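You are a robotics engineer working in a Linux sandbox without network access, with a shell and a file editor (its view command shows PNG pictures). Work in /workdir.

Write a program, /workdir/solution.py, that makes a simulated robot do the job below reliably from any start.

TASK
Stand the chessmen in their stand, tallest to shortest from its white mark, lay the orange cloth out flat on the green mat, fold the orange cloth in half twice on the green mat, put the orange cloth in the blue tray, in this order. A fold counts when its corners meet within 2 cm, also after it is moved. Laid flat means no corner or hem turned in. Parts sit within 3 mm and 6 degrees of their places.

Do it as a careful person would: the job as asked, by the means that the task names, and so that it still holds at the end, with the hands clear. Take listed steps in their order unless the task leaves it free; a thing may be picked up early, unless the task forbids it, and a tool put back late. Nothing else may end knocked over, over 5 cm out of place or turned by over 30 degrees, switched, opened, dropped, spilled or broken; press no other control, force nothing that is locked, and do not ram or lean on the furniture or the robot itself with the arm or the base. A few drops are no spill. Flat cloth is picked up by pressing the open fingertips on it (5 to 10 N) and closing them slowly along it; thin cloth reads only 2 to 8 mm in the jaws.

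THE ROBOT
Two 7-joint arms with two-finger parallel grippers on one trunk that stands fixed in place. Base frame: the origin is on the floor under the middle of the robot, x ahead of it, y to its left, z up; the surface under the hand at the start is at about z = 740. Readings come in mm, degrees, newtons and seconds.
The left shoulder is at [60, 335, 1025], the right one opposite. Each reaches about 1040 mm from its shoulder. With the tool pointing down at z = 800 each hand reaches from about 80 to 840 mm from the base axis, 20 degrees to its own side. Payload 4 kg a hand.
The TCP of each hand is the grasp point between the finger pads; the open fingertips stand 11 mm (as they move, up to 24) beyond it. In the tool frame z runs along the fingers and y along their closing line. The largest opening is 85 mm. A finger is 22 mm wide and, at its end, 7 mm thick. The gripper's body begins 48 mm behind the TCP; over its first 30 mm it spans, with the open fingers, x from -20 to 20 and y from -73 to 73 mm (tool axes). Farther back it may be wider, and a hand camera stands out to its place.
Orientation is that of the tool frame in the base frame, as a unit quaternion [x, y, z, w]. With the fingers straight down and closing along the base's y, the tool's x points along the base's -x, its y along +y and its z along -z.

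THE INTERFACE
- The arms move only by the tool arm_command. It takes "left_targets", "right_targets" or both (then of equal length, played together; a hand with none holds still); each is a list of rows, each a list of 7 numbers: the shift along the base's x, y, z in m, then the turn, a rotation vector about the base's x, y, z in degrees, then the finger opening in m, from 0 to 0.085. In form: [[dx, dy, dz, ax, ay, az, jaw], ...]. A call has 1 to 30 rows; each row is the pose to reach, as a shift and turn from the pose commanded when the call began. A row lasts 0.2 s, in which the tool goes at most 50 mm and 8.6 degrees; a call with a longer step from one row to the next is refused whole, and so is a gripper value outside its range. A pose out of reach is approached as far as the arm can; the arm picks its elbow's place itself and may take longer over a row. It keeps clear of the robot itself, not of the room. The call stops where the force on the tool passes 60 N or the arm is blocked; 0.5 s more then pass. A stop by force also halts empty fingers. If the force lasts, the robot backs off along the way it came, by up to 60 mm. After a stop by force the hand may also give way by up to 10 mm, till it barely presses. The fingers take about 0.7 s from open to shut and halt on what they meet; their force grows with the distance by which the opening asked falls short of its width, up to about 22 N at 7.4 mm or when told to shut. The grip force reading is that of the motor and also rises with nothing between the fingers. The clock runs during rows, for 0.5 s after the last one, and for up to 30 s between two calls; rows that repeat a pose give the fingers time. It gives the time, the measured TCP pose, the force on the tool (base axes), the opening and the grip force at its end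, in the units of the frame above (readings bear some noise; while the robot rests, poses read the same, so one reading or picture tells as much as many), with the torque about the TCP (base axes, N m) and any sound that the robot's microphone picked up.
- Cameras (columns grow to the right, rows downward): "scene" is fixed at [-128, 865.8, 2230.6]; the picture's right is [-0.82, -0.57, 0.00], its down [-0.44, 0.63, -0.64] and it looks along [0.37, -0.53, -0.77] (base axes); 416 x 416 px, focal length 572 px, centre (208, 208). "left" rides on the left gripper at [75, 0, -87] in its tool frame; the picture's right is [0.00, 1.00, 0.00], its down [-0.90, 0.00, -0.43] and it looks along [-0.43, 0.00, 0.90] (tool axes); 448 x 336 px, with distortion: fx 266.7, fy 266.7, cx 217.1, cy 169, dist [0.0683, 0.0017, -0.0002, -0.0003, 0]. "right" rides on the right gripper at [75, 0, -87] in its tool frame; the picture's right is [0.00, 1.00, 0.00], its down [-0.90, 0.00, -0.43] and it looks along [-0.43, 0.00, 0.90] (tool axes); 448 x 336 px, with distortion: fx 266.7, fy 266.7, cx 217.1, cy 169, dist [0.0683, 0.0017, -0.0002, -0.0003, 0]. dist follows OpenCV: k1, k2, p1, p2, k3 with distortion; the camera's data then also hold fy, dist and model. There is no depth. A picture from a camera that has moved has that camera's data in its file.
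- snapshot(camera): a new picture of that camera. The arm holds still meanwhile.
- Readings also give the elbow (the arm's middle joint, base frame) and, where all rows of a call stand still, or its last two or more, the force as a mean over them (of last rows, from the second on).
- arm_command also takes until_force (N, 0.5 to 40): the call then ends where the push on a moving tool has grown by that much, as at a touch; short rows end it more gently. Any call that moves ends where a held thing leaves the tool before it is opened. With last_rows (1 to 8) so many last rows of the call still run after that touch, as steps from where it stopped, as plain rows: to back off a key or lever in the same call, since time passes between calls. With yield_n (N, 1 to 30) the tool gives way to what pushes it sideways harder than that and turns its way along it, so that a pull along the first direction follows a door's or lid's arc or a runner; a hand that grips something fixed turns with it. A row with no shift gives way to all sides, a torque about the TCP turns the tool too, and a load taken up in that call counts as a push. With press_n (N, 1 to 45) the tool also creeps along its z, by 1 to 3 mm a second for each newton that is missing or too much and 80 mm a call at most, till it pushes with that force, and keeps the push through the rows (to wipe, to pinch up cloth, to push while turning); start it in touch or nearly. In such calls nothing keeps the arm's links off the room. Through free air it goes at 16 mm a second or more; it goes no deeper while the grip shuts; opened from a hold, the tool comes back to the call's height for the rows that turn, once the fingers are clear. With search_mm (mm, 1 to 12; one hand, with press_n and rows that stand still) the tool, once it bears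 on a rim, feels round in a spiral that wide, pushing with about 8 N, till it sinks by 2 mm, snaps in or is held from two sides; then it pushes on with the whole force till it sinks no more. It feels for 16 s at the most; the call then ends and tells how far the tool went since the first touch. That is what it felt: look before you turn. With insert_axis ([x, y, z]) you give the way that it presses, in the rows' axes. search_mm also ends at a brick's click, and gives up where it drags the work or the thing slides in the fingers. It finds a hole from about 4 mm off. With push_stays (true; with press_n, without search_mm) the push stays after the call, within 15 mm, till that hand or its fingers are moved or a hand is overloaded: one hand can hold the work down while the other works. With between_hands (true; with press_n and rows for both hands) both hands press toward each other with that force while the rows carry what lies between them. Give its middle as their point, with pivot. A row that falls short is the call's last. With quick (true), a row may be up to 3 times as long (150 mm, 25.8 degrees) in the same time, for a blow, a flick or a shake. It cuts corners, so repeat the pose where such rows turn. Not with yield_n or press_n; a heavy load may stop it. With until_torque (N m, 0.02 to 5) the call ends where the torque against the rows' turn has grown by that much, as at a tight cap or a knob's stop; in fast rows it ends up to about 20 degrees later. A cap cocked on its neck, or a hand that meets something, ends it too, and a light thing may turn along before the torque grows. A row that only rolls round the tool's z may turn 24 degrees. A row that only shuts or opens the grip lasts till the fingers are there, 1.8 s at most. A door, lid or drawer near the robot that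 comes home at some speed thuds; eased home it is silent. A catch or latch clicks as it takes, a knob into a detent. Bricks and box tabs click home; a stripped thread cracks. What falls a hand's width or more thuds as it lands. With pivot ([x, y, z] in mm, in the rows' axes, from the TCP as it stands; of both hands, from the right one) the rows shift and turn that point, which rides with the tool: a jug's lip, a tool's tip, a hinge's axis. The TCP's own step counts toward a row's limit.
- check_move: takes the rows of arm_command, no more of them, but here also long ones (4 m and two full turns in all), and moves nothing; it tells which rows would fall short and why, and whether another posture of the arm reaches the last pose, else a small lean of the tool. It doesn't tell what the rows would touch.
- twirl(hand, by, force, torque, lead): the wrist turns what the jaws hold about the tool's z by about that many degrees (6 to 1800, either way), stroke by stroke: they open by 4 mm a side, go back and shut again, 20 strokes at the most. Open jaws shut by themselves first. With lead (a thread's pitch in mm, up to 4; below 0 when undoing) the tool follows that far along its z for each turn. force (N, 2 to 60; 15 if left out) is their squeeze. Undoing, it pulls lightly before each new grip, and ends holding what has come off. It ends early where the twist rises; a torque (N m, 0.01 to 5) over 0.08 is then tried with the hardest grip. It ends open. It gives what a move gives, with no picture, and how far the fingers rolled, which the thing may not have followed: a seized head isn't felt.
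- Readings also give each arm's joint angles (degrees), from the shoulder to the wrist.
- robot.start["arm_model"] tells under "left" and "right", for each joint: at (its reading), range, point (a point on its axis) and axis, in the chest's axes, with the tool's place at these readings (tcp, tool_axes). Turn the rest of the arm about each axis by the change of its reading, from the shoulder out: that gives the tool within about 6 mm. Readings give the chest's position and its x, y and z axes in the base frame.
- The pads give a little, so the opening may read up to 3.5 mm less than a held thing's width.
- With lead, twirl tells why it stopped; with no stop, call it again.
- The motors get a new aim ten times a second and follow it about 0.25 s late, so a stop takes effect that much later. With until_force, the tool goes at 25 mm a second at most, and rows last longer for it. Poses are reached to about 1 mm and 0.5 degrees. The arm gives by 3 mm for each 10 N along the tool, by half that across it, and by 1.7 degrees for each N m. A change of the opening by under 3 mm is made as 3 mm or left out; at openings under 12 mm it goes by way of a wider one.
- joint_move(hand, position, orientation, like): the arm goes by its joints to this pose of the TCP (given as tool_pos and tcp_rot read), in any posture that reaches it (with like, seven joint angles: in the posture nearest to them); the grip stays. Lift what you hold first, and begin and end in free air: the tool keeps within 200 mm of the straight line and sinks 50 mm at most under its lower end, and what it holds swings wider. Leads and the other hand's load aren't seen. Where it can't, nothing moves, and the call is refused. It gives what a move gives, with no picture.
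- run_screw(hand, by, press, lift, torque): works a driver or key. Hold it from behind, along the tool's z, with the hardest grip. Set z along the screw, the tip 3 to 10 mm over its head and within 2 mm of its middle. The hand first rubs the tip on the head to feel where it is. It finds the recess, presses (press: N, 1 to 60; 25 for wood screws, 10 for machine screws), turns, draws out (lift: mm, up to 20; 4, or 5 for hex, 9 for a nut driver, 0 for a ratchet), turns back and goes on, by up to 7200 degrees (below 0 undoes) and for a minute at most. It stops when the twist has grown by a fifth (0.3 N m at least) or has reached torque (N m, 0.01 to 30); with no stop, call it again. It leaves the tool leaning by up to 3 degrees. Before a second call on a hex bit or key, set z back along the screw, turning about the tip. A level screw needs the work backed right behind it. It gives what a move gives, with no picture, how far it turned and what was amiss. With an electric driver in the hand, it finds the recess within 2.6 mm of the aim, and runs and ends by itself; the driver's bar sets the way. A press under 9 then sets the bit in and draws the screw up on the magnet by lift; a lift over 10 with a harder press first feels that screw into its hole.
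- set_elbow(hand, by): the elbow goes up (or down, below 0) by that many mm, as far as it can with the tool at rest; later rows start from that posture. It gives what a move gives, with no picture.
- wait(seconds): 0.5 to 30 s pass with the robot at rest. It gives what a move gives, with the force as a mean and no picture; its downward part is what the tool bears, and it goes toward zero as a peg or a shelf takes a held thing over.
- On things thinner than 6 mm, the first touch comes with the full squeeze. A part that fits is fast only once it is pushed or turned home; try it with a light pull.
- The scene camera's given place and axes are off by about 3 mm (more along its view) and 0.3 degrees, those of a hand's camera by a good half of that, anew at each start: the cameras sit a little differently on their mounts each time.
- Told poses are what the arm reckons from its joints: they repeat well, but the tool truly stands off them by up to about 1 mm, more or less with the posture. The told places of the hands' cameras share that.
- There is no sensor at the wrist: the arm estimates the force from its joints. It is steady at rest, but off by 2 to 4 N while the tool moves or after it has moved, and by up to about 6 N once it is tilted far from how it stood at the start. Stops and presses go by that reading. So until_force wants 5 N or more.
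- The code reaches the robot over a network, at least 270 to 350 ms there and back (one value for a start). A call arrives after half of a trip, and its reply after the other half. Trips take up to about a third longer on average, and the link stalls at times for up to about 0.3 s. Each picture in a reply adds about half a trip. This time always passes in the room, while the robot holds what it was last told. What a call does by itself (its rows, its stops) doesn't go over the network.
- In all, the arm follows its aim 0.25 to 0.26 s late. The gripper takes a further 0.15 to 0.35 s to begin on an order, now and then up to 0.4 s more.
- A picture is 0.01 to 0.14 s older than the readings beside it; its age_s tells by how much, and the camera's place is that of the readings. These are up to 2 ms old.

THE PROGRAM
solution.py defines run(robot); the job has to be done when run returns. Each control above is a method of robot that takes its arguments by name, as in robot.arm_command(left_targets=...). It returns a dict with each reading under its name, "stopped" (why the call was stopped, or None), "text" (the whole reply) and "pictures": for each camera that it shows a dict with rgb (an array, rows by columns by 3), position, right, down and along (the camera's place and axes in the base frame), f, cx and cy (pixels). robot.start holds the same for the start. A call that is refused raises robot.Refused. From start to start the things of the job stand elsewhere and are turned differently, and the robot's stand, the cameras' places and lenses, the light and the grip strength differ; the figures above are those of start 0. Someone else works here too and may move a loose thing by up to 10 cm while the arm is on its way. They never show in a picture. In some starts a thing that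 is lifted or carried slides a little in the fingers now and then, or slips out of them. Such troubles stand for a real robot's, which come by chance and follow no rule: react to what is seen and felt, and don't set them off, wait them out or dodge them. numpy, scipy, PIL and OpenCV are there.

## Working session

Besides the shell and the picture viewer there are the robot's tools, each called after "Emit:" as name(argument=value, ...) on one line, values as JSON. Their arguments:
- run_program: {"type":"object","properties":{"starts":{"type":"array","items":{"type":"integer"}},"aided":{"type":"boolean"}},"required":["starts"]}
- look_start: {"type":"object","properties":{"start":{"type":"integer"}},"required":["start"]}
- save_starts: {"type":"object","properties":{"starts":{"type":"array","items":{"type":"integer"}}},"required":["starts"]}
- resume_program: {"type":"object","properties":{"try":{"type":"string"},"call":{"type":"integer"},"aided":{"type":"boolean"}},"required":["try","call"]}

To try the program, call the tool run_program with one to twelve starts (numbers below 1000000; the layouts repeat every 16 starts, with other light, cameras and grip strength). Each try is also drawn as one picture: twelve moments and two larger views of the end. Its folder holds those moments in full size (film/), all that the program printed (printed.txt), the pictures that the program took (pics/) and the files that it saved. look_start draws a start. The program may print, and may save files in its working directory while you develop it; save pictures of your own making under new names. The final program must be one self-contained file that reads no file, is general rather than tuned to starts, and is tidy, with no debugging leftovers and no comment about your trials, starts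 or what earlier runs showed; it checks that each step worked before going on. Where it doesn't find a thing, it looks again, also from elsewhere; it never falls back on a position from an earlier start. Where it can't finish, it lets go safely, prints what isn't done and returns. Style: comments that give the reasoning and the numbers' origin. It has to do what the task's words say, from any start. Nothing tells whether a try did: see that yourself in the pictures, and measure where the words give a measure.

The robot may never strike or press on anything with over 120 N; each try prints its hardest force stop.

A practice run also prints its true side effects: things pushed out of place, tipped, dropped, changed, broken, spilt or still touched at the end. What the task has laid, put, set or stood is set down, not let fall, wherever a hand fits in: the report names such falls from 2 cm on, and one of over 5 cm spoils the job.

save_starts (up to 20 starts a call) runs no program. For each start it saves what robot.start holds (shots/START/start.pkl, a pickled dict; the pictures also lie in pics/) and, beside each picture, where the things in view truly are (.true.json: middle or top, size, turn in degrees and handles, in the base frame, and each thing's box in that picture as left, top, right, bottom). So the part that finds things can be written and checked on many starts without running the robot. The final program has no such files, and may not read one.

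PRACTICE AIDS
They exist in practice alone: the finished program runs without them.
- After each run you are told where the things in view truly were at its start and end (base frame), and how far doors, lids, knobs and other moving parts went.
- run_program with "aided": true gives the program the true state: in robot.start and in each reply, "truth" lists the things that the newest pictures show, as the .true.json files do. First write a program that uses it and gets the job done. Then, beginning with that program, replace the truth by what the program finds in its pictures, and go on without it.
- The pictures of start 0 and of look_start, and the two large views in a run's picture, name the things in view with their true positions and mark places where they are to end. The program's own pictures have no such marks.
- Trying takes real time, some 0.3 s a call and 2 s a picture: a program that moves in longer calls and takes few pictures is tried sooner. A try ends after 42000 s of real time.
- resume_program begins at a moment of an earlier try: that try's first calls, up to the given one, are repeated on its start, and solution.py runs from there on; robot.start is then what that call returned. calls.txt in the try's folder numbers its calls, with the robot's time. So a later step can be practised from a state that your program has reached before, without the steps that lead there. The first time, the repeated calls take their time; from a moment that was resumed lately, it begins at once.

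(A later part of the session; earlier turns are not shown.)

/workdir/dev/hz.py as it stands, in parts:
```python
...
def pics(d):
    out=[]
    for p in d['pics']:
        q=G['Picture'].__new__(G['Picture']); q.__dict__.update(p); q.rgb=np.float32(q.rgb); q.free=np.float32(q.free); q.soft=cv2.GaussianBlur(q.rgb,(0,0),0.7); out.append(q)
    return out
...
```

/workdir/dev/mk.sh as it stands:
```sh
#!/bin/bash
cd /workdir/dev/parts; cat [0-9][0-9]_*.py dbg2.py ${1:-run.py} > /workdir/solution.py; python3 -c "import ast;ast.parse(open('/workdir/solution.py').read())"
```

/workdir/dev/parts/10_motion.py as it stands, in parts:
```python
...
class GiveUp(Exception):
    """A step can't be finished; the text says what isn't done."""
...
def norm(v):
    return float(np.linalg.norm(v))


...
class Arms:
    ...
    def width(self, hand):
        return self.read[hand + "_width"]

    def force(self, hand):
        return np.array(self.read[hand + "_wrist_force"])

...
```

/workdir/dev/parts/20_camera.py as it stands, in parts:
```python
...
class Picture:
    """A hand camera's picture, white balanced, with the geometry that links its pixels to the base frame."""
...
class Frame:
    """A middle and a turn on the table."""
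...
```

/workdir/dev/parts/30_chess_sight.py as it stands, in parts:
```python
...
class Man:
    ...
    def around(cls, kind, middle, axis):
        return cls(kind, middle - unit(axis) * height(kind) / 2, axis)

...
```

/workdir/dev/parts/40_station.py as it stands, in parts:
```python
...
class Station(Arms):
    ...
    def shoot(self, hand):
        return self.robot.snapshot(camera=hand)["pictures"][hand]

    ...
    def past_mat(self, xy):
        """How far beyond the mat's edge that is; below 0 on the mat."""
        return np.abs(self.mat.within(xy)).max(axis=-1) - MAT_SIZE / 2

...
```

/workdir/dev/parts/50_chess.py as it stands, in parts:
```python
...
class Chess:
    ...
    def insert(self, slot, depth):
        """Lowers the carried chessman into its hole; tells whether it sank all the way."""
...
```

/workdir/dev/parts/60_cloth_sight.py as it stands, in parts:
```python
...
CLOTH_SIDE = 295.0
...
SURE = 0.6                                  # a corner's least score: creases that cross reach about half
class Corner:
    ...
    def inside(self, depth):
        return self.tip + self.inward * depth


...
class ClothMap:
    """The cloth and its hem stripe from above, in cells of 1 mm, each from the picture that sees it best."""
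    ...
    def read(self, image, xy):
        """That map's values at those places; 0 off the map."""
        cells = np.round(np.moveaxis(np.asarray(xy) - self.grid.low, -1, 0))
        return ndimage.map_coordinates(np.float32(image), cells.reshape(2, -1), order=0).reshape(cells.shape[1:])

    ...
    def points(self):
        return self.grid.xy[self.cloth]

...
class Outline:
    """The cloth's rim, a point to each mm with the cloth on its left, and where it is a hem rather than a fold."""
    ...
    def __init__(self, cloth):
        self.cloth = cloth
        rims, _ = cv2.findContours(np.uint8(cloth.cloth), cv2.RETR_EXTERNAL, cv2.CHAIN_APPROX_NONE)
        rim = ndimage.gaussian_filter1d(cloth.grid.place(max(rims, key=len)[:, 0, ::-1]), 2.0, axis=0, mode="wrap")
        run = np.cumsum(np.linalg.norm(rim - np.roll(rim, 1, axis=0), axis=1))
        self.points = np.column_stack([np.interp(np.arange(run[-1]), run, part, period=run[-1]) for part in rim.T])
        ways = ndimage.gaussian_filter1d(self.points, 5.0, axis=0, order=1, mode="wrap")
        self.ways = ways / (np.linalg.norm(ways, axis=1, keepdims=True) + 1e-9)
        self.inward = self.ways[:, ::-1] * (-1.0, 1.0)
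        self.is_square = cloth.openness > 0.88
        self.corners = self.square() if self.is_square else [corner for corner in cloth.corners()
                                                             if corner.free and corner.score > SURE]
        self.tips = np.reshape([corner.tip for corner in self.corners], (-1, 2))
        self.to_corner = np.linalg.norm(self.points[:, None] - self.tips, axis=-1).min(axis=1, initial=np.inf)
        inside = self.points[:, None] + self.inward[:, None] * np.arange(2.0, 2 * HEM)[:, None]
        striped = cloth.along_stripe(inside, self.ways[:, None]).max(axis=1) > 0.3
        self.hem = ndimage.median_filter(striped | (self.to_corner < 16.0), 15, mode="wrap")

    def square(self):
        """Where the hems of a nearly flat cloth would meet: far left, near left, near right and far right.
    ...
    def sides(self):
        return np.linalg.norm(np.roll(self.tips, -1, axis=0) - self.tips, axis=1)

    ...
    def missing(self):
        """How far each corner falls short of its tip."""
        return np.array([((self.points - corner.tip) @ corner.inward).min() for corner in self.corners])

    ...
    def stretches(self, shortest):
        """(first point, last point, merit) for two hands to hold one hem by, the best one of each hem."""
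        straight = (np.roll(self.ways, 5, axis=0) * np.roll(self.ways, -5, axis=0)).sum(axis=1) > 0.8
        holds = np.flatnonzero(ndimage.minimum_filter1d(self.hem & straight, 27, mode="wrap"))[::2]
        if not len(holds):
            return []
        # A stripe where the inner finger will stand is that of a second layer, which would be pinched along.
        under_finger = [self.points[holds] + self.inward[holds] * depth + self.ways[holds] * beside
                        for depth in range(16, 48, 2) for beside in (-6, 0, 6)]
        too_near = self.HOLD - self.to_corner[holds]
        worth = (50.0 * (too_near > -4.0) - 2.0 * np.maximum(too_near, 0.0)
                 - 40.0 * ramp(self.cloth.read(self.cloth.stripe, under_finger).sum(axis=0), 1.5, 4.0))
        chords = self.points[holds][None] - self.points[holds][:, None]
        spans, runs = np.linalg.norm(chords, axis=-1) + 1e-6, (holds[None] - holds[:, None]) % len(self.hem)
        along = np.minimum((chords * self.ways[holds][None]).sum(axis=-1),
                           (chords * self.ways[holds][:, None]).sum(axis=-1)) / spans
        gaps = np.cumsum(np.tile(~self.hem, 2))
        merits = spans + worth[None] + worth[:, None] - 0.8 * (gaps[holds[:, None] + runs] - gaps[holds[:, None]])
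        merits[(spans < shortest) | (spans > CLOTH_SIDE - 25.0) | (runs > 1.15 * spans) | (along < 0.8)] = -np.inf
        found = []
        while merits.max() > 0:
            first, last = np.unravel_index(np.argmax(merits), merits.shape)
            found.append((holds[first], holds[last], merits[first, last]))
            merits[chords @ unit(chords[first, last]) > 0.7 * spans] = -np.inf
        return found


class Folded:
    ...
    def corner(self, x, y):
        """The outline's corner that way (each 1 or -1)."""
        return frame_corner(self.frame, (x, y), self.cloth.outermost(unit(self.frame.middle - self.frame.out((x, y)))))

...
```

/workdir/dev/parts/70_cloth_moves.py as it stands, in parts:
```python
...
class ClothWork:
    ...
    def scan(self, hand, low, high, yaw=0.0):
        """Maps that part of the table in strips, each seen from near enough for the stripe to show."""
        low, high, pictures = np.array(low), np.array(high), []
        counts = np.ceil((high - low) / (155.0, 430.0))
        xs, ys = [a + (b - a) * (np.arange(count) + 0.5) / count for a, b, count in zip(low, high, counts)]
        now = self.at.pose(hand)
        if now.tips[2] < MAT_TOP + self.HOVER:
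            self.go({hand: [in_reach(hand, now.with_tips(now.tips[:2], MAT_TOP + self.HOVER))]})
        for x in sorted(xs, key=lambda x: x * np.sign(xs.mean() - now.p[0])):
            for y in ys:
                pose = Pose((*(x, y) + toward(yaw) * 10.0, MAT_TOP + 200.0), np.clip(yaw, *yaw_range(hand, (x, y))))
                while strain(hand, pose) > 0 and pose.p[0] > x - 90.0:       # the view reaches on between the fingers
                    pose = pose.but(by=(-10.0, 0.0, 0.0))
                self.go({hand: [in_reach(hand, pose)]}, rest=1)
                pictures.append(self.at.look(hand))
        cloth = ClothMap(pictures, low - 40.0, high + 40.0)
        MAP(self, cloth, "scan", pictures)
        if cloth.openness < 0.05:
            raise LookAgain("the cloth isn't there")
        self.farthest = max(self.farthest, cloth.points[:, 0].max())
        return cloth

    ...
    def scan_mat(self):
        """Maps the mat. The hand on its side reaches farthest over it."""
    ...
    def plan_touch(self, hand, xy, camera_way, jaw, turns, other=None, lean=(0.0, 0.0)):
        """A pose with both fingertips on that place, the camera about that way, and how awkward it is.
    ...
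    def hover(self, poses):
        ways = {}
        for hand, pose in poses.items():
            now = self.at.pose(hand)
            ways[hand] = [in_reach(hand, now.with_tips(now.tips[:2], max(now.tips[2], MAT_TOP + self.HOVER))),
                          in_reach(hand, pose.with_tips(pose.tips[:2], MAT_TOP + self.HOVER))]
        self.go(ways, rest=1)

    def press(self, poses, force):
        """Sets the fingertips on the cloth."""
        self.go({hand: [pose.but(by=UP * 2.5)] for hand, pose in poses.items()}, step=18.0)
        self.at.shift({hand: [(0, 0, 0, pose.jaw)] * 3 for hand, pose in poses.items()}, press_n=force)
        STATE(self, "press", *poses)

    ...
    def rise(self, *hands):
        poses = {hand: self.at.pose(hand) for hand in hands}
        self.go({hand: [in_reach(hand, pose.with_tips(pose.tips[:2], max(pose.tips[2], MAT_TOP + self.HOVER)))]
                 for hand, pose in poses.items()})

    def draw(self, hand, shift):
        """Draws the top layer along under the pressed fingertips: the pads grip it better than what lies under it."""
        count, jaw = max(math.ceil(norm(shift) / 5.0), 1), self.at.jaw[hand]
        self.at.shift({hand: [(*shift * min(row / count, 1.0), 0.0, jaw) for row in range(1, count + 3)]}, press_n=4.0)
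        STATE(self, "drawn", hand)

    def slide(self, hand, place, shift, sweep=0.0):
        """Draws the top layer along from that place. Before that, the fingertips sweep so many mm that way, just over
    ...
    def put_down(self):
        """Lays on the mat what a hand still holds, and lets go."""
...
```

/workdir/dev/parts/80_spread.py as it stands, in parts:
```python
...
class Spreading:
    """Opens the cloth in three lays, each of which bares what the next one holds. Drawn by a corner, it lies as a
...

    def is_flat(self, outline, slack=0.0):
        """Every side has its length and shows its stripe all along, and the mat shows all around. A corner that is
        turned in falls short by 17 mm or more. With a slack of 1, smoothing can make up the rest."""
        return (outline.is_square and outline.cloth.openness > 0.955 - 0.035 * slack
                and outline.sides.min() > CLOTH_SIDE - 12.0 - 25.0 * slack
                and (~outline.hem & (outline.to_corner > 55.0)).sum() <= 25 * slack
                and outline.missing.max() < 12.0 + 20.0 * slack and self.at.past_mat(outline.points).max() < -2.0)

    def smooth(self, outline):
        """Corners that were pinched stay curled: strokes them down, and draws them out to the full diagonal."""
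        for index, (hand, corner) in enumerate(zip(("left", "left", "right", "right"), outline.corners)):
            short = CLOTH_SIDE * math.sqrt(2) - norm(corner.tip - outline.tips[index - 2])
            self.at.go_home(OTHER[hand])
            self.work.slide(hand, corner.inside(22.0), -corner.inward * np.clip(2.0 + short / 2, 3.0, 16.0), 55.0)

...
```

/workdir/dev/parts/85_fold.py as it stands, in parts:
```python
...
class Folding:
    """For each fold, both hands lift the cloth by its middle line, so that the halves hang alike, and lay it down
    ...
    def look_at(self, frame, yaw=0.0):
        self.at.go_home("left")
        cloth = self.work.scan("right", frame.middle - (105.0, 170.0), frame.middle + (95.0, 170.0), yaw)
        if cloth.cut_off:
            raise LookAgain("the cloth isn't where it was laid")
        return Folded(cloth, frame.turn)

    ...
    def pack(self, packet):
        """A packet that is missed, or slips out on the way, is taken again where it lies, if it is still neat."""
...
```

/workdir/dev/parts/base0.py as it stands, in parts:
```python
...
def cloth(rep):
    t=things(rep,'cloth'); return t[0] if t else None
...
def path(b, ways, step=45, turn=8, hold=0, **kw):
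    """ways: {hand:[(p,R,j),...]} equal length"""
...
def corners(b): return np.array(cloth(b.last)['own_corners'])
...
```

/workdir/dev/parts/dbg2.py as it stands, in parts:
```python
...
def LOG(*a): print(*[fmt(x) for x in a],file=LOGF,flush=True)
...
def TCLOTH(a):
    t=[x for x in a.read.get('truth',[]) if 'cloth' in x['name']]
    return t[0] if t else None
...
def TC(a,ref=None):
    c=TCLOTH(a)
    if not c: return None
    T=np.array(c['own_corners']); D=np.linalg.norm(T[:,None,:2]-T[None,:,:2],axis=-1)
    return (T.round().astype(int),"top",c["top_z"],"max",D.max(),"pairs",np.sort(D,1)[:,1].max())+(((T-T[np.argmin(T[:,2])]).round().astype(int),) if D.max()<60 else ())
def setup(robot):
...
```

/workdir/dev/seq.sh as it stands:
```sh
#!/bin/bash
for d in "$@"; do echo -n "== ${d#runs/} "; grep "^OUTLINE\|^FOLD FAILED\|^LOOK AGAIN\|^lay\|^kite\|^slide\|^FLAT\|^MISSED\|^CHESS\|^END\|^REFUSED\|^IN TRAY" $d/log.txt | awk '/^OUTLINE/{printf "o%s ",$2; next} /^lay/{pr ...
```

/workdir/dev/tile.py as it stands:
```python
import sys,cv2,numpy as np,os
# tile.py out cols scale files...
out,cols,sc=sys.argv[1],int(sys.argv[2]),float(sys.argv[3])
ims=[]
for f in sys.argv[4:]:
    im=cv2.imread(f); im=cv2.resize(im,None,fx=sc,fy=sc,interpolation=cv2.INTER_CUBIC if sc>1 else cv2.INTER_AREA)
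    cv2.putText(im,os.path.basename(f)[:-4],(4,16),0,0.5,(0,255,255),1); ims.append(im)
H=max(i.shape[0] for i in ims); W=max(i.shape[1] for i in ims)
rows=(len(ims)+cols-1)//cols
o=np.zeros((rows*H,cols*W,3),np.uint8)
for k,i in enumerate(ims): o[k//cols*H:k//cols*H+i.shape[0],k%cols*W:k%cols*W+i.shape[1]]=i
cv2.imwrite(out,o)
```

```bash
cd /workdir && python3 - <<'EOF'
p='dev/parts/70_cloth_moves.py'
s=open(p).read()
s=s.replace("pose.p[0] > x - 90.0:       # the view reaches on between the fingers","pose.p[0] > x - 45.0:       # more, and the fingers would hide the strip")
open(p,'w').write(s)
EOF
cat > dev/parts/e.py <<'EOF'
NS=[0]
def SHOT(w,tag,hand='right'):
    at=w.at; NS[0]+=1
    cv2.imwrite('s%02d_%s.jpg'%(NS[0],tag),at.shoot(hand)['rgb'][...,::-1]); 
    if TCLOTH(at) is None: at.shoot('scene')
    LOG('SHOT',NS[0],tag,at.pose(hand).tips,at.force(hand)[2],at.width(hand),TC(at))
def run(robot):
    at,w=setup(robot); sp=Spreading(w)
    o=Outline(w.scan_mat()); LOG('OUTLINE',o.sides,o.missing)
    i=int(np.argmax(o.missing)); c=o.corners[i]; hand='left' if i<2 else 'right'
    place=c.inside(55.0)
    pose,cost=w.plan_touch(hand,place,-c.inward,14.0,w.ANY_WAY)
    w.hover({hand:pose}); w.press({hand:pose},4.0); SHOT(w,'set',hand)
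    for k in range(3):
        w.draw(hand,c.inward*22.0); SHOT(w,'in',hand)
    w.rise(hand); SHOT(w,'up',hand)
    w.slide(hand,c.inside(66.0+20.0),-c.inward*66.0,30.0)
    o=Outline(w.scan_mat()); LOG('OUTLINE',o.sides,o.missing)
EOF
bash dev/mk.sh e.py
```

```text
(no output)
```

Emit:
resume_program(try="130_start166", call=370, aided=true)

```text
start 166: the program ran to its end; ended at 820 s after 36 calls; force stops 0; side effects: none; picture: runs/141_start166/film.png
truly, at the start (base frame, mm): walnut display stand middle [638.0, 326.0, 750.0], turned -91.0 degrees; brass king middle [523.0, 223.0, 780.0], turned -88.0 degrees; brass queen middle [444.0, 397.0, 775.0], turned 146.0 degrees; brass bishop middle [723.0, 190.0, 770.0], turned -25.0 degrees; brass rook middle [546.0, 325.0, 765.0], turned 95.0 degrees; brass pawn middle [461.0, 261.0, 761.0], turned 45.0 degrees; brass pawn middle [699.0, 392.0, 761.0], turned -19.0 degrees; orange cloth middle [808.0, -362.0, 758.0], its own corners [[738.0, -312.0, 744.0], [715.0, -395.0, 756.0], [905.0, -367.0, 742.0], [885.0, -251.0, 741.0]], 34% lying open; green mat top [612.0, -30.0, 744.0], turned 90.0 degrees; blue tray top [559.0, -392.0, 744.0], turned 71.0 degrees; blue tray middle [559.0, -392.0, 752.0], turned -109.0 degrees
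truly, at the end (base frame, mm): walnut display stand middle [638.0, 326.0, 750.0], turned -91.0 degrees; brass king middle [641.0, 431.0, 792.0], turned -81.0 degrees; brass queen middle [640.0, 389.0, 787.0], turned 152.0 degrees; brass bishop middle [639.0, 347.0, 782.0], turned -16.0 degrees; brass rook middle [637.0, 305.0, 777.0], turned 104.0 degrees; brass pawn middle [636.0, 221.0, 773.0], turned 50.0 degrees; brass pawn middle [636.0, 264.0, 773.0], turned -66.0 degrees; orange cloth middle [605.0, -46.0, 746.0], its own corners [[461.0, 101.0, 745.0], [748.0, 99.0, 758.0], [752.0, -195.0, 745.0], [482.0, -170.0, 745.0]], 98% lying open; green mat top [612.0, -30.0, 744.0], turned 90.0 degrees; blue tray top [559.0, -392.0, 744.0], turned 71.0 degrees; chessmen leaflet middle [886.0, 270.0, 873.0], turned -90.0 degrees; blue tray middle [559.0, -392.0, 752.0], turned -109.0 degrees
```

```bash
cd /workdir; d=$(ls -d runs/*/ | tail -1); grep "^SHOT\|^OUTLINE\|^MAP" $d/log.txt | cut -c1-220; python3 dev/tile.py dev/v.png 4 0.85 $d/s*.jpg $d/map*.jpg
```

```text
MAP 1 scan t778 open 0.97 [[[468 106] 0.99 F e2] [[759 107] 0.99 F e7] [[761 -191] 0.99 F e3]] | [[[466 105 745] [753 105 757] [760 -188 747] [489 -156 745]] 760.00 0.98]
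OUTLINE [294.1 284.8 291.8 291.1] [-0.8 6.6 11.6 5.8]
SHOT 1 set [513.5 -140.6 745.6] 6.10 14.40 [[[466 105 745] [753 105 757] [760 -188 747] [489 -156 745]] top 760.00 max 415.07 pairs 287.00]
SHOT 2 in [528.3 -126.6 745.8] 5.10 14.40 [[[466 105 745] [753 105 757] [760 -188 747] [507 -143 745]] top 763.00 max 415.07 pairs 287.00]
SHOT 3 in [544.4 -110.4 745.7] 3.80 14.40 [[[466 105 745] [753 105 757] [760 -189 747] [522 -126 745]] top 765.00 max 415.78 pairs 287.00]
SHOT 4 in [559.7 -95.5 745.6] 5.20 14.40 [[[466 105 745] [753 105 757] [759 -189 750] [524 -123 745]] top 770.00 max 415.07 pairs 287.00]
SHOT 5 up [559.8 -94.6 836.5] -1.10 14.00 [[[466 105 745] [753 105 757] [759 -189 749] [524 -123 745]] top 770.00 max 415.07 pairs 287.00]
MAP 2 scan t819 open 0.98 [[[462 100] 0.99 F e1] [[753 -197] 0.99 F e2] [[755 100] 0.99 F e8]] | [[[461 101 745] [748 99 758] [752 -195 745] [482 -170 745]] 760.00 0.98]
OUTLINE [295. 287.3 292.3 290.2] [-1.2 5.7 10.8 6. ]
```

View /workdir/dev/v.png

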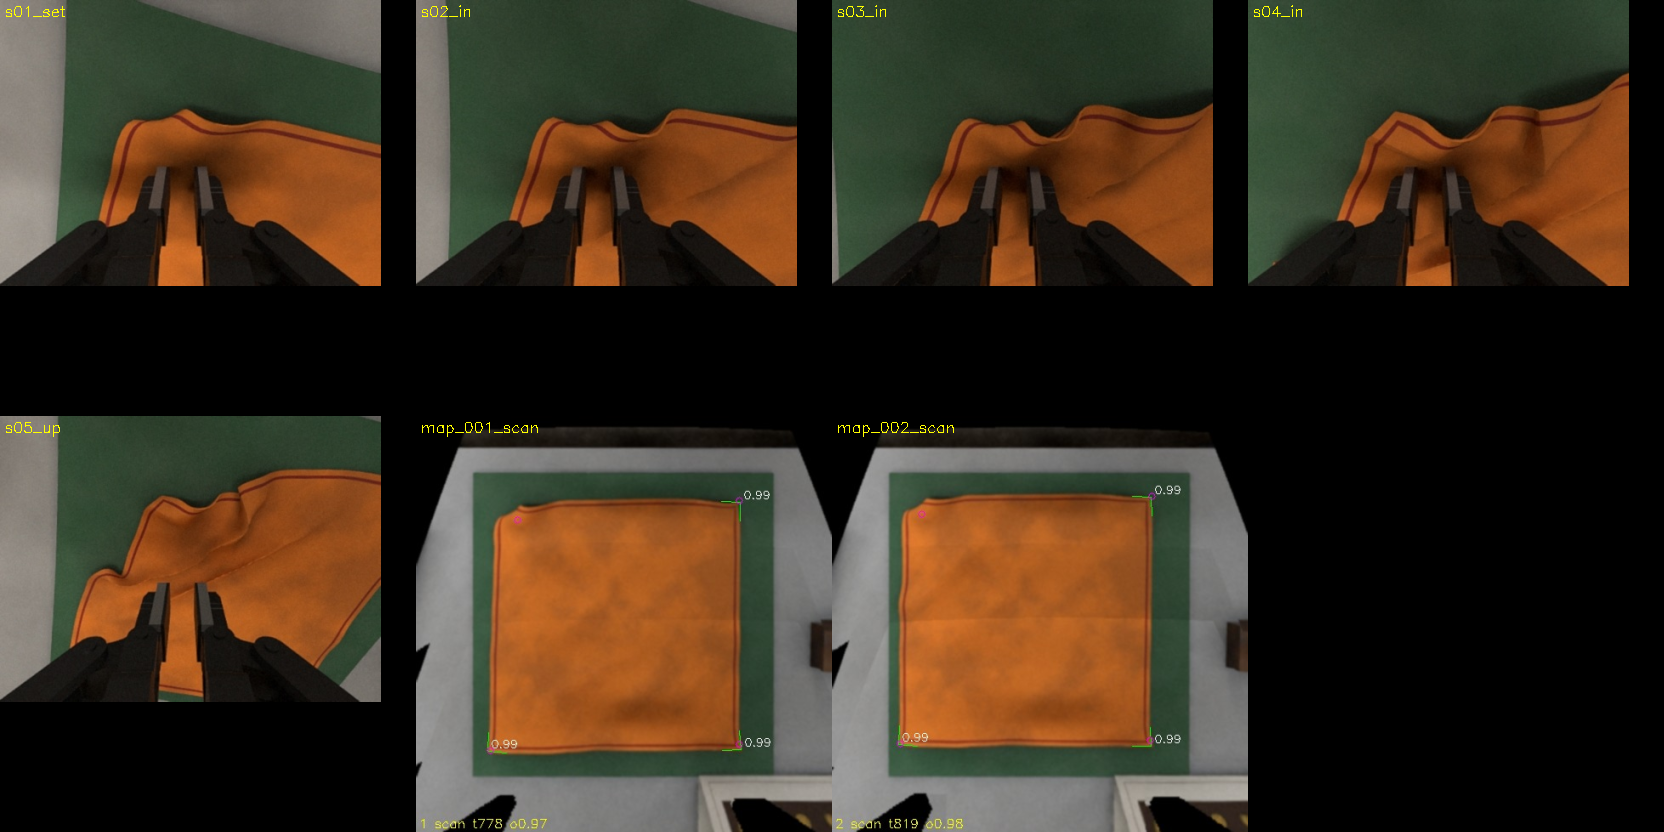

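```bash
cd /workdir && python3 - <<'EOF'
import glob,re,cv2,numpy as np
MX=[512,562,512,462,512,512,612,512,512,512,612,562,512,462,562,562]
out=[]
for d in sorted(glob.glob('runs/125_*')+glob.glob('runs/129_*')+glob.glob('runs/130_*'),key=lambda d:MX[int(d.split('start')[1])%16]):
    L=open(d+'/log.txt').read().split('\n'); n=int(d.split('start')[1])
    k=[i for i,l in enumerate(L) if l.startswith('lay ')]
    if not k: continue
    m=[l for l in L[k[0]:] if l.startswith('MAP')]
    if not m: continue
    a=cv2.imread(d+'/map_%03d_scan.jpg'%int(m[0].split()[1]))
    if a is None: continue
    a=cv2.resize(a[40:450,40:450],(176,176),interpolation=cv2.INTER_AREA)
    cv2.putText(a,'%d x%d %s'%(n,MX[n%16],L[k[0]].split()[1][0]),(2,12),0,0.42,(0,255,255),1); out.append(a)
while len(out)%9: out.append(out[0]*0)
cv2.imwrite('dev/v.png',np.vstack([np.hstack(out[i:i+9]) for i in range(0,len(out),9)]))
EOF
```

```text
(no output)
```

View /workdir/dev/v.png

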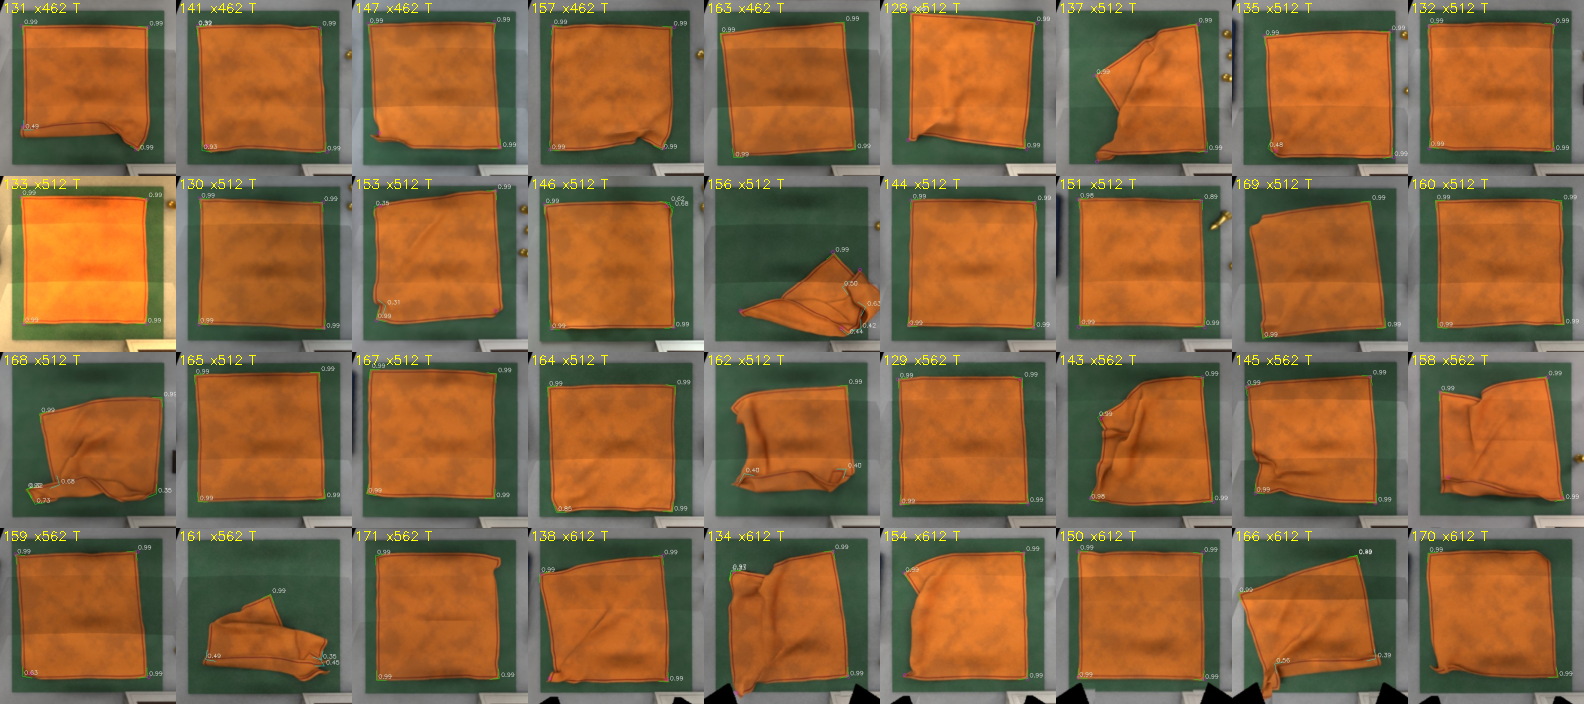

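```bash
cd /workdir && cat > dev/lm.py <<'EOF'
import glob,pickle,numpy as np,cv2
src=''.join(open(f).read() for f in sorted(glob.glob('/workdir/dev/parts/[0-9][0-9]_*.py')))
def LOG(*a): pass
exec(src)
np.set_printoptions(precision=1,suppress=True,linewidth=200)
def load(f):
    d=pickle.load(open(f,'rb')); pics=[]
    for p in d['pics']:
        q=Picture.__new__(Picture); q.__dict__.update(p); q.rgb=np.float32(p['rgb']); q.free=np.float32(p['free']); pics.append(q)
    return ClothMap(pics,d['low'],d['low']+np.array(d['shape'])-0.5),d
EOF
cat > dev/t1.py <<'EOF'
import sys; sys.path.insert(0,'dev')
from lm import *
from multiprocessing import Pool
def job(f):
    try: m,d=load(f)
    except Exception as e: return None
    o=Outline(m)
    if not o.is_square: return None
    cs=m.corners()
    near=[min([(norm(c.tip-t),c.score) for c in cs if c.score>0.45] or [(99,0)]) for t in o.tips]
    sc=np.array([s if e<25 else 0 for e,s in near]); e=np.array([min(e,99) for e,s in near])
    T=np.array(d['truth']['own_corners']) if d['truth'] else None
    te=np.array([np.linalg.norm(T-[*t,745],axis=1).min() for t in o.tips]) if T is not None else np.zeros(4)
    return f,sc,e,o.missing,te
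F=[]
for d in sorted(glob.glob('runs/11[2-9]_*')+glob.glob('runs/12*')+glob.glob('runs/130*')):
    try: L=open(d+'/log.txt').read().split('\n')
    except: continue
    last=None
    for l in L:
        if l.startswith('MAP'): last=int(l.split()[1])
        if l.startswith('FLAT') and last: F.append(d+'/map_%03d_scan.pkl'%last)
R=[r for r in Pool(4).map(job,sorted(set(F))) if r]
print(len(R))
for f,sc,e,mi,te in R:
    if sc.min()<0.9 or e.max()>9 or te.max()>13: print(f[5:-9],(sc*100).astype(int),e.round(),mi,te.round())
EOF
python3 dev/t1.py
```

```text
78
112_start102/map_007 [99 99 99 99] [2. 3. 4. 2.] [2.6 1.  0.1 3.2] [ 5.  2. 14.  6.]
112_start106/map_006 [99 99 99 99] [1. 1. 3. 2.] [3.  2.5 4.1 2.7] [15.  5.  2.  3.]
112_start107/map_008 [99 99 99 99] [2. 3. 4. 2.] [1.9 1.4 8.7 2.4] [10.  7. 15.  5.]
112_start109/map_009 [99 99 99 99] [2. 4. 5. 3.] [3.4 1.7 2.5 2.8] [13.  3. 14.  4.]
116_start111/map_025 [99 99 99 99] [ 7. 13.  4.  2.] [-2.4 -1.5  3.5  4.8] [ 8. 12.  3.  3.]
116_start113/map_013 [81 99 99 99] [3. 5. 1. 2.] [8.  2.9 2.4 2.6] [16.  5.  1.  2.]
116_start115/map_022 [99 99 99 89] [3. 6. 1. 2.] [0.7 7.2 3.5 4.6] [ 2. 15.  2. 14.]
116_start118/map_020 [99 99 99 93] [4. 2. 2. 3.] [0.8 2.8 1.2 4.6] [ 4.  2.  5. 13.]
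116_start125/map_022 [99 99 99 99] [2. 2. 4. 1.] [1.5 6.1 1.1 4.1] [ 4. 17.  1.  7.]
125_start128/map_027 [99 99 99 99] [2. 4. 5. 2.] [3.7 2.9 2.9 1.9] [17.  2.  6.  3.]
125_start135/map_009 [99 99 99  0] [ 2.  2.  6. 99.] [ 6.9  3.6 -0.7  9. ] [ 2.  4.  5. 20.]
125_start137/map_012 [99 99 99 99] [4. 3. 3. 0.] [-0.2  3.1  3.6  3.2] [15.  6. 11.  3.]
125_start137/map_029 [99 99 99 99] [1. 1. 3. 5.] [1.7 7.5 2.5 0.9] [ 4. 22.  5. 14.]
125_start138/map_019 [99 99 99 99] [4. 1. 4. 5.] [-2.3  3.9  2.6 -0.6] [13.  3. 11.  6.]
125_start141/map_011 [99 99 99 99] [4. 1. 5. 2.] [ 2.9  4.4 -0.2  2.2] [ 7.  9.  4. 15.]
125_start141/map_024 [99 99 99 99] [4. 3. 3. 2.] [1.  1.4 0.6 2.8] [18.  4.  3.  3.]
129_start159/map_018 [99 99 99 99] [1. 0. 3. 2.] [5.7 3.9 1.4 0.3] [ 3.  5.  4. 16.]
130_start162/map_007 [99 99 99  0] [ 0.  1.  8. 99.] [ 3.3  3.6 -0.5 10. ] [0. 0. 0. 0.]
```

```bash
cd /workdir && python3 - <<'EOF'
p='dev/parts/60_cloth_sight.py'
s=open(p).read()
old=s[s.index("        self.corners = self.square() if self.is_square"):s.index("        self.to_corner = np.linalg")]
new='''        shown = [corner for corner in cloth.corners() if corner.score > SURE]
        self.corners = self.square() if self.is_square else [corner for corner in shown if corner.free]
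        self.tips = np.reshape([corner.tip for corner in self.corners], (-1, 2))
        self.turned_in = [tip for tip in self.tips if all(norm(corner.tip - tip) > 15.0 for corner in shown)]
'''
s=s.replace(old,new)
s=s.replace('''        chords = self.points[holds][None] - self.points[holds][:, None]
''','''        # A corner that is turned in would be pinched along and keep its crease; hanging free, it falls open.
        for tip in self.turned_in:
            worth -= 45.0 * (np.linalg.norm(self.points[holds] - tip, axis=1) < 1.5 * self.HOLD)
        chords = self.points[holds][None] - self.points[holds][:, None]
''')
open(p,'w').write(s)
p='dev/parts/80_spread.py'
s=open(p).read()
old=s[s.index("    def is_flat(self"):s.index("    def smooth(self")]
new='''    def is_flat(self, outline, slack=0.0):
        """Every side has its length and shows its stripe all along, and the mat shows all around. A corner that is
        turned in falls short, and its stripes don't meet. With a slack of 1, smoothing can make up the rest."""
        return (outline.is_square and outline.cloth.openness > 0.955 - 0.035 * slack
                and outline.sides.min() > CLOTH_SIDE - 12.0 - 25.0 * slack
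                and (~outline.hem & (outline.to_corner > 55.0)).sum() <= 25 * slack
                and outline.missing.max() < 12.0 + 20.0 * slack and len(outline.turned_in) <= 4 * slack
                and self.at.past_mat(outline.points).max() < -2.0)

'''
s=s.replace(old,new)
open(p,'w').write(s)
EOF
cat > dev/parts/e.py <<'EOF'
def run(robot):
    at,w=setup(robot); sp=Spreading(w); t0=at.read['clock']
    _scan=w.scan
    def scan(*a):
        if at.read['clock']>t0+330: raise GiveUp('time')
        return _scan(*a)
    w.scan=scan
    try: sp.run(True); LOG('FLAT',at.read['clock'])
    except GiveUp as why: LOG('FAILED',why)
EOF
bash dev/mk.sh e.py
```

```text
(no output)
```

Emit:
resume_program(try="130_start166", call=370, aided=true)

```text
start 166: the program ran to its end; ended at 1078 s after 147 calls; force stops 0; side effects: none; picture: runs/142_start166/film.png
truly, at the start (base frame, mm): walnut display stand middle [638.0, 326.0, 750.0], turned -91.0 degrees; brass king middle [523.0, 223.0, 780.0], turned -88.0 degrees; brass queen middle [444.0, 397.0, 775.0], turned 146.0 degrees; brass bishop middle [723.0, 190.0, 770.0], turned -25.0 degrees; brass rook middle [546.0, 325.0, 765.0], turned 95.0 degrees; brass pawn middle [461.0, 261.0, 761.0], turned 45.0 degrees; brass pawn middle [699.0, 392.0, 761.0], turned -19.0 degrees; orange cloth middle [808.0, -362.0, 758.0], its own corners [[738.0, -312.0, 744.0], [715.0, -395.0, 756.0], [905.0, -367.0, 742.0], [885.0, -251.0, 741.0]], 34% lying open; green mat top [612.0, -30.0, 744.0], turned 90.0 degrees; blue tray top [559.0, -392.0, 744.0], turned 71.0 degrees; blue tray middle [559.0, -392.0, 752.0], turned -109.0 degrees
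truly, at the end (base frame, mm): walnut display stand middle [638.0, 326.0, 750.0], turned -91.0 degrees; brass king middle [641.0, 431.0, 792.0], turned -81.0 degrees; brass queen middle [640.0, 389.0, 787.0], turned 152.0 degrees; brass bishop middle [639.0, 347.0, 782.0], turned -16.0 degrees; brass rook middle [637.0, 305.0, 777.0], turned 104.0 degrees; brass pawn middle [636.0, 221.0, 773.0], turned 50.0 degrees; brass pawn middle [636.0, 264.0, 773.0], turned -66.0 degrees; orange cloth middle [614.0, -40.0, 745.0], its own corners [[760.0, 106.0, 753.0], [465.0, 107.0, 745.0], [468.0, -191.0, 749.0], [749.0, -176.0, 764.0]], 100% lying open; green mat top [612.0, -30.0, 744.0], turned 90.0 degrees; blue tray top [559.0, -392.0, 744.0], turned 71.0 degrees; blue tray middle [559.0, -392.0, 752.0], turned -109.0 degrees
```

```bash
cd /workdir; d=$(ls -d runs/*/ | tail -1); bash dev/seq.sh $d; grep "^ hem\|^OUTLINE\|^lay" $d/log.txt | cut -c1-120 | head -24; python3 dev/tile.py dev/v.png 6 0.55 $d/map*.jpg
```

```text
== 142_start166/ o0.97 lay187 o0.86 lay202 o0.98 sssso0.99 lay190 o0.95 sssso0.99 FLAT1076 
OUTLINE 0.97 [[293.5 284.7 293.6 290.6] [-0.5 6.7 12.8 6.5] 0 -19.06]
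 hem [[710.2 103. ] [512.5 104. ]] 295.88 280.91
 hem [[512.5 104. ] [710.2 103. ]] 295.88 63.27
 hem [[758.7 54.5] [763. -141.1]] 293.71 201.30
 hem [[521.7 -182. ] [719.3 -187. ]] 251.82 237.16
 hem [[719.3 -187. ] [521.7 -182. ]] 251.82 -80.75
 hem [[466. 55.4] [472. -132.4]] 242.69 237.99
lay True 187.22 [48.9 47.9] -0.51
OUTLINE 0.86 False
 hem [[465. 32.4] [491.3 -167.6]] 300.09 300.76
 hem [[720.8 103.6] [505.3 85.5]] 265.27 -inf
 hem [[505.3 85.5] [720.8 103.6]] 265.27 22.80
 hem [[743. -164.9] [547.2 -202.9]] 249.43 -119.81
lay True 202.61 [48.7 47.2] -0.76
OUTLINE 0.98 [[296.4 285.3 289.1 292.4] [1.1 4.7 9.6 1.7] 0 -24.16]
OUTLINE 0.99 [[295.8 288.9 294. 292.9] [1.2 3.4 12.4 2.7] 0 -28.00]
 hem [[713.4 115. ] [513.5 116.2]] 298.87 284.92
 hem [[513.5 116.2] [713.4 115. ]] 298.87 41.10
 hem [[760.9 65.7] [758. -130. ]] 295.70 168.33
 hem [[511.5 -174.2] [709.2 -178. ]] 251.25 236.55
 hem [[709.2 -178. ] [511.5 -174.2]] 251.25 -27.98
 hem [[465.4 68.8] [465. -124.8]] 246.95 236.41
lay True 190.86 [47.2 48.2] 0.50
OUTLINE 0.95 [[295.7 292.9 285.9 277.7] [8. 4.5 1.8 9.9] 0 -17.28]
```

View /workdir/dev/v.png

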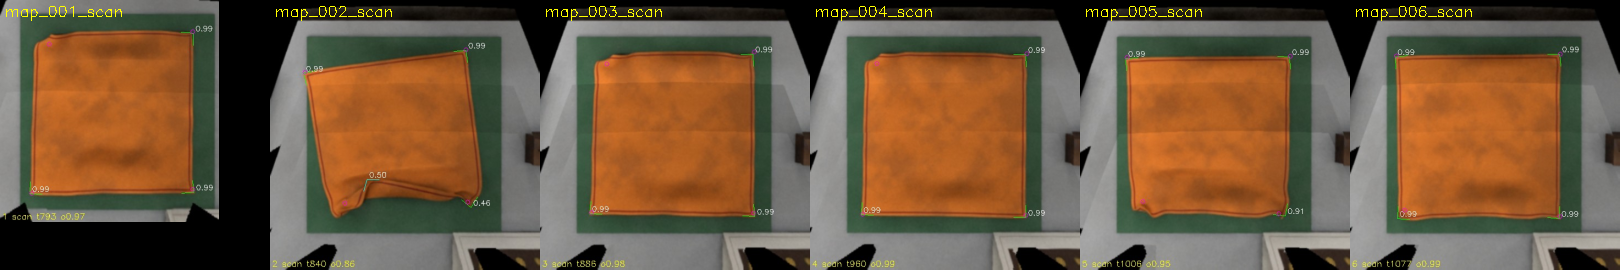

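```bash
cd /workdir && cat > dev/parts/e.py <<'EOF'
TRAY=True
def run(robot):
    at,w=setup(robot); sp=Spreading(w); f=Folding(w)
    if TRAY:
        T=np.array(TCLOTH(at)['centre'][:2]); f.pack(f.look_at(Frame(T,0.0))); w.put_down()
    t0=at.read['clock']
    _scan=w.scan
    def scan(*a):
        if at.read['clock']>t0+170: raise GiveUp('time')
        return _scan(*a)
    w.scan=scan
    def part(c): sp.INSET=58.0; return c
    sp.part_layers=part
    _take=sp.take
    def take(c):
        try: return _take(c)
        finally: sp.INSET=32.0
    sp.take=take
    try: sp.run(True); LOG('FLAT',at.read['clock'])
    except GiveUp as why: LOG('FAILED',why)
EOF
bash dev/mk.sh e.py
```

```text
(no output)
```

Emit:
resume_program(try="130_start165", call=316, aided=true)

```text
start 165: the program ran to its end; ended at 936 s after 108 calls; force stops 0; side effects: none; picture: runs/143_start165/film.png
truly, at the start (base frame, mm): walnut display stand middle [575.0, 412.0, 750.0], turned 126.0 degrees; brass king middle [404.0, 340.0, 780.0], turned -64.0 degrees; brass queen middle [375.0, 219.0, 775.0], turned -119.0 degrees; brass bishop middle [447.0, 363.0, 770.0], turned 130.0 degrees; brass rook middle [355.0, 346.0, 765.0], turned -19.0 degrees; brass pawn middle [415.0, 408.0, 761.0], turned -140.0 degrees; brass pawn middle [352.0, 430.0, 761.0], turned 103.0 degrees; orange cloth middle [680.0, -332.0, 759.0], its own corners [[620.0, -261.0, 742.0], [585.0, -353.0, 752.0], [784.0, -364.0, 741.0], [721.0, -239.0, 741.0]], 33% lying open; green mat top [512.0, 20.0, 744.0], turned 90.0 degrees; blue tray top [443.0, -307.0, 744.0], turned 103.0 degrees; chessmen leaflet middle [786.0, 320.0, 873.0], turned -90.0 degrees; blue tray middle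 [443.0, -307.0, 752.0], turned -77.0 degrees
truly, at the end (base frame, mm): walnut display stand middle [574.0, 413.0, 750.0], turned 126.0 degrees; brass king middle [635.0, 328.0, 792.0], turned 26.0 degrees; brass queen middle [611.0, 362.0, 787.0], turned -76.0 degrees; brass bishop middle [587.0, 396.0, 782.0], turned 178.0 degrees; brass rook middle [562.0, 430.0, 777.0], turned 29.0 degrees; brass pawn middle [513.0, 499.0, 773.0], turned -92.0 degrees; brass pawn middle [537.0, 464.0, 773.0], turned 150.0 degrees; orange cloth middle [515.0, 2.0, 745.0], its own corners [[656.0, 157.0, 745.0], [663.0, -130.0, 745.0], [380.0, -155.0, 745.0], [359.0, 139.0, 745.0]], 99% lying open; green mat top [512.0, 20.0, 744.0], turned 90.0 degrees; blue tray top [443.0, -307.0, 744.0], turned 103.0 degrees; chessmen leaflet middle [786.0, 320.0, 873.0], turned -90.0 degrees; blue tray middle [443.0, -307.0, 752.0], turned -77.0 degrees
```

Emit:
resume_program(try="130_start161", call=361, aided=true)

```text
start 161: the program ran to its end; ended at 1047 s after 109 calls; force stops 0; side effects: none; picture: runs/144_start161/film.png
truly, at the start (base frame, mm): walnut display stand middle [588.0, 250.0, 750.0], turned -93.0 degrees; brass king middle [432.0, 146.0, 780.0], turned -103.0 degrees; brass queen middle [446.0, 99.0, 775.0], turned 20.0 degrees; brass bishop middle [511.0, 252.0, 770.0], turned 147.0 degrees; brass rook middle [691.0, 120.0, 765.0], turned 0.0 degrees; brass pawn middle [395.0, 243.0, 761.0], turned -156.0 degrees; brass pawn middle [639.0, 93.0, 761.0], turned 7.0 degrees; orange cloth middle [746.0, -413.0, 760.0], its own corners [[632.0, -375.0, 763.0], [663.0, -449.0, 753.0], [861.0, -411.0, 741.0], [727.0, -330.0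, 754.0]], 29% lying open; green mat top [562.0, -130.0, 744.0], turned 90.0 degrees; blue tray top [492.0, -479.0, 744.0], turned 97.0 degrees; blue tray middle [492.0, -479.0, 752.0], turned -83.0 degrees; chessmen leaflet middle [836.0, 170.0, 873.0], turned -90.0 degrees
truly, at the end (base frame, mm): walnut display stand middle [588.0, 250.0, 750.0], turned -93.0 degrees; brass king middle [594.0, 355.0, 792.0], turned -94.0 degrees; brass queen middle [592.0, 313.0, 787.0], turned 24.0 degrees; brass bishop middle [590.0, 271.0, 782.0], turned 151.0 degrees; brass rook middle [588.0, 229.0, 777.0], turned 7.0 degrees; orange cloth middle [559.0, -139.0, 746.0], its own corners [[714.0, 3.0, 745.0], [701.0, -281.0, 745.0], [406.0, -281.0, 746.0], [420.0, 10.0, 751.0]], 97% lying open; green mat top [562.0, -130.0, 744.0], turned 90.0 degrees; blue tray top [492.0, -479.0, 744.0], turned 97.0 degrees; blue tray middle [492.0, -479.0, 752.0], turned -83.0 degrees; chessmen leaflet middle [836.0, 170.0, 873.0], turned -90.0 degrees
```

Emit:
resume_program(try="130_start163", call=302, aided=true)

```text
start 163: the program ran to its end; ended at 881 s after 109 calls; force stops 0; side effects: none; picture: runs/145_start163/film.png
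truly, at the start (base frame, mm): walnut display stand middle [556.0, 436.0, 750.0], turned 88.0 degrees; brass king middle [423.0, 389.0, 780.0], turned -68.0 degrees; brass queen middle [491.0, 298.0, 775.0], turned -144.0 degrees; brass bishop middle [433.0, 323.0, 770.0], turned 145.0 degrees; brass rook middle [494.0, 459.0, 765.0], turned 119.0 degrees; brass pawn middle [385.0, 316.0, 761.0], turned -42.0 degrees; brass pawn middle [375.0, 395.0, 761.0], turned 166.0 degrees; orange cloth middle [663.0, -273.0, 756.0], its own corners [[614.0, -178.0, 756.0], [564.0, -277.0, 741.0], [772.0, -310.0, 741.0], [747.0, -177.0, 741.0]], 38% lying open; green mat top [462.0, 70.0, 744.0], turned 90.0 degrees; blue tray top [413.0, -266.0, 744.0], turned 76.0 degrees; blue tray middle [413.0, -266.0, 752.0], turned -104.0 degrees; chessmen leaflet middle [736.0, 370.0, 873.0], turned -90.0 degrees
truly, at the end (base frame, mm): walnut display stand middle [556.0, 436.0, 750.0], turned 88.0 degrees; brass king middle [552.0, 332.0, 792.0], turned -62.0 degrees; brass queen middle [554.0, 373.0, 787.0], turned -140.0 degrees; brass bishop middle [555.0, 415.0, 782.0], turned 151.0 degrees; brass rook middle [557.0, 457.0, 777.0], turned 127.0 degrees; brass pawn middle [561.0, 541.0, 773.0], turned -32.0 degrees; brass pawn middle [559.0, 499.0, 773.0], turned 173.0 degrees; orange cloth middle [511.0, 77.0, 753.0], its own corners [[587.0, -113.0, 745.0], [457.0, 73.0, 760.0], [431.0, 253.0, 745.0], [488.0, 109.0, 761.0]], 39% lying open; green mat top [462.0, 70.0, 744.0], turned 90.0 degrees; blue tray top [413.0, -266.0, 744.0], turned 76.0 degrees; chessmen leaflet middle [736.0, 370.0, 873.0], turned -90.0 degrees; blue tray middle [413.0, -266.0, 752.0], turned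 -104.0 degrees
```

```bash
cd /workdir; D=$(ls -d runs/*/ | tail -3); bash dev/seq.sh $D; for d in $D; do grep "lifted t" $d/log.txt | grep -o " w[0-9.]*" | tr '\n' ' '; echo; done; python3 dev/tile.py dev/v.png 5 0.5 $(for d in $D; do ls $d/map*.jpg | head -5; done)
```

```text
== 143_start165/ [IN TRAY [-69.7 -80.7] [85. 77.9] -3.24] o0.25 K o0.58 lay196 o0.92 lay204 
== 144_start161/ [IN TRAY [-72. -77.4] [82.5 80.4] -2.36] o0.26 K o0.65 lay185 o0.92 lay191 
== 145_start163/ [IN TRAY [-73. -74.3] [76.9 78.9] -0.42] o0.25 K o0.33 K 
 w2.9  w4.1  w2.4  w1.9  w2.4  w3.1 
 w2.2  w3.3  w2.2  w2.2  w2.2  w2.2 
 w2.4  w3.6  w2.4  w4.8 
```

View /workdir/dev/v.png

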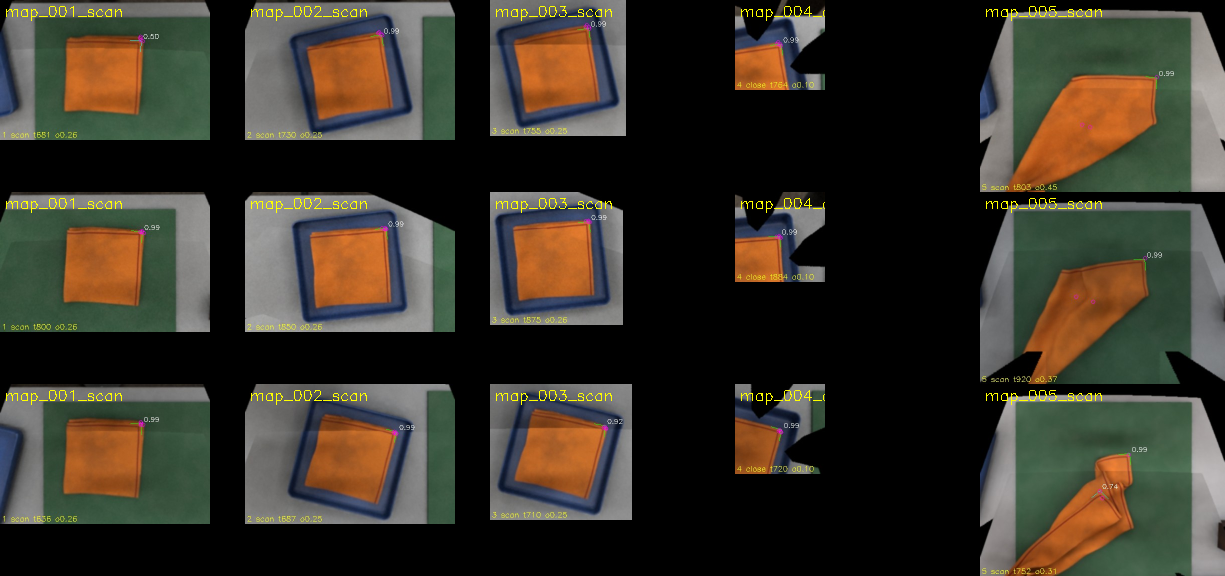

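```bash
cd /workdir && grep "^double\|^MAP\|lifted t" runs/145_start163/log.txt | cut -c1-200 | tail -12; python3 dev/tile.py dev/v.png 4 0.8 runs/145_start163/map_00[5689]*.jpg runs/130_start170/map_0{21,22,27,28}*.jpg
```

```text
MAP 3 scan t710 open 0.25 [[[360 -177] 0.92 F e2]] | [[[362 -178 747] [366 -175 749] [365 -176 751] [364 -180 745]] 762.00 0.27]
MAP 4 close t720 open 0.10 [[[361 -174] 0.99 F e4]] | [[[362 -178 747] [366 -175 749] [365 -176 751] [364 -180 745]] 762.00 0.27]
  lifted t731 r [391 -224 799] y-240 l0 F [-1.1 -1.7 -0.9] w2.4
MAP 5 scan t752 open 0.31 [[[386 124] 0.99 F e3] [[460 65] 0.74  e2]] | [[[388 122 745] [461 64 781] [649 -138 780] [475 69 745]] 793.00 0.35]
double [5.40 2.40]
  lifted t772 l [514 93 797] y121 l0 F [2.4 0.2 -1.4] w3.6
MAP 6 scan t799 open 0.33 [[[313 157] 0.99 F e4] [[430 125] 0.74  e2] [[486 165] 0.25  e69]] | [[[315 154 745] [431 123 749] [610 -95 745] [426 107 745]] 775.00 0.37]
MAP 7 close t812 open 0.06 [[[313 154] 0.99 F e2] [[322 110] 0.33  e44]] | [[[315 154 745] [431 123 749] [610 -95 745] [426 107 745]] 775.00 0.37]
  lifted t823 r [359 118 793] y-219 l0 F [0.2 -0.8 -1.1] w2.4
MAP 8 scan t843 open 0.30 [[[373 145] 0.99 F e3]] | [[[625 -137 779] [456 -9 752] [375 142 745] [473 45 749]] 803.00 0.33]
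double [3.15 3.45]
  lifted t863 l [448 56 796] y144 l0 F [1.9 0.4 -1.3] w4.8
```

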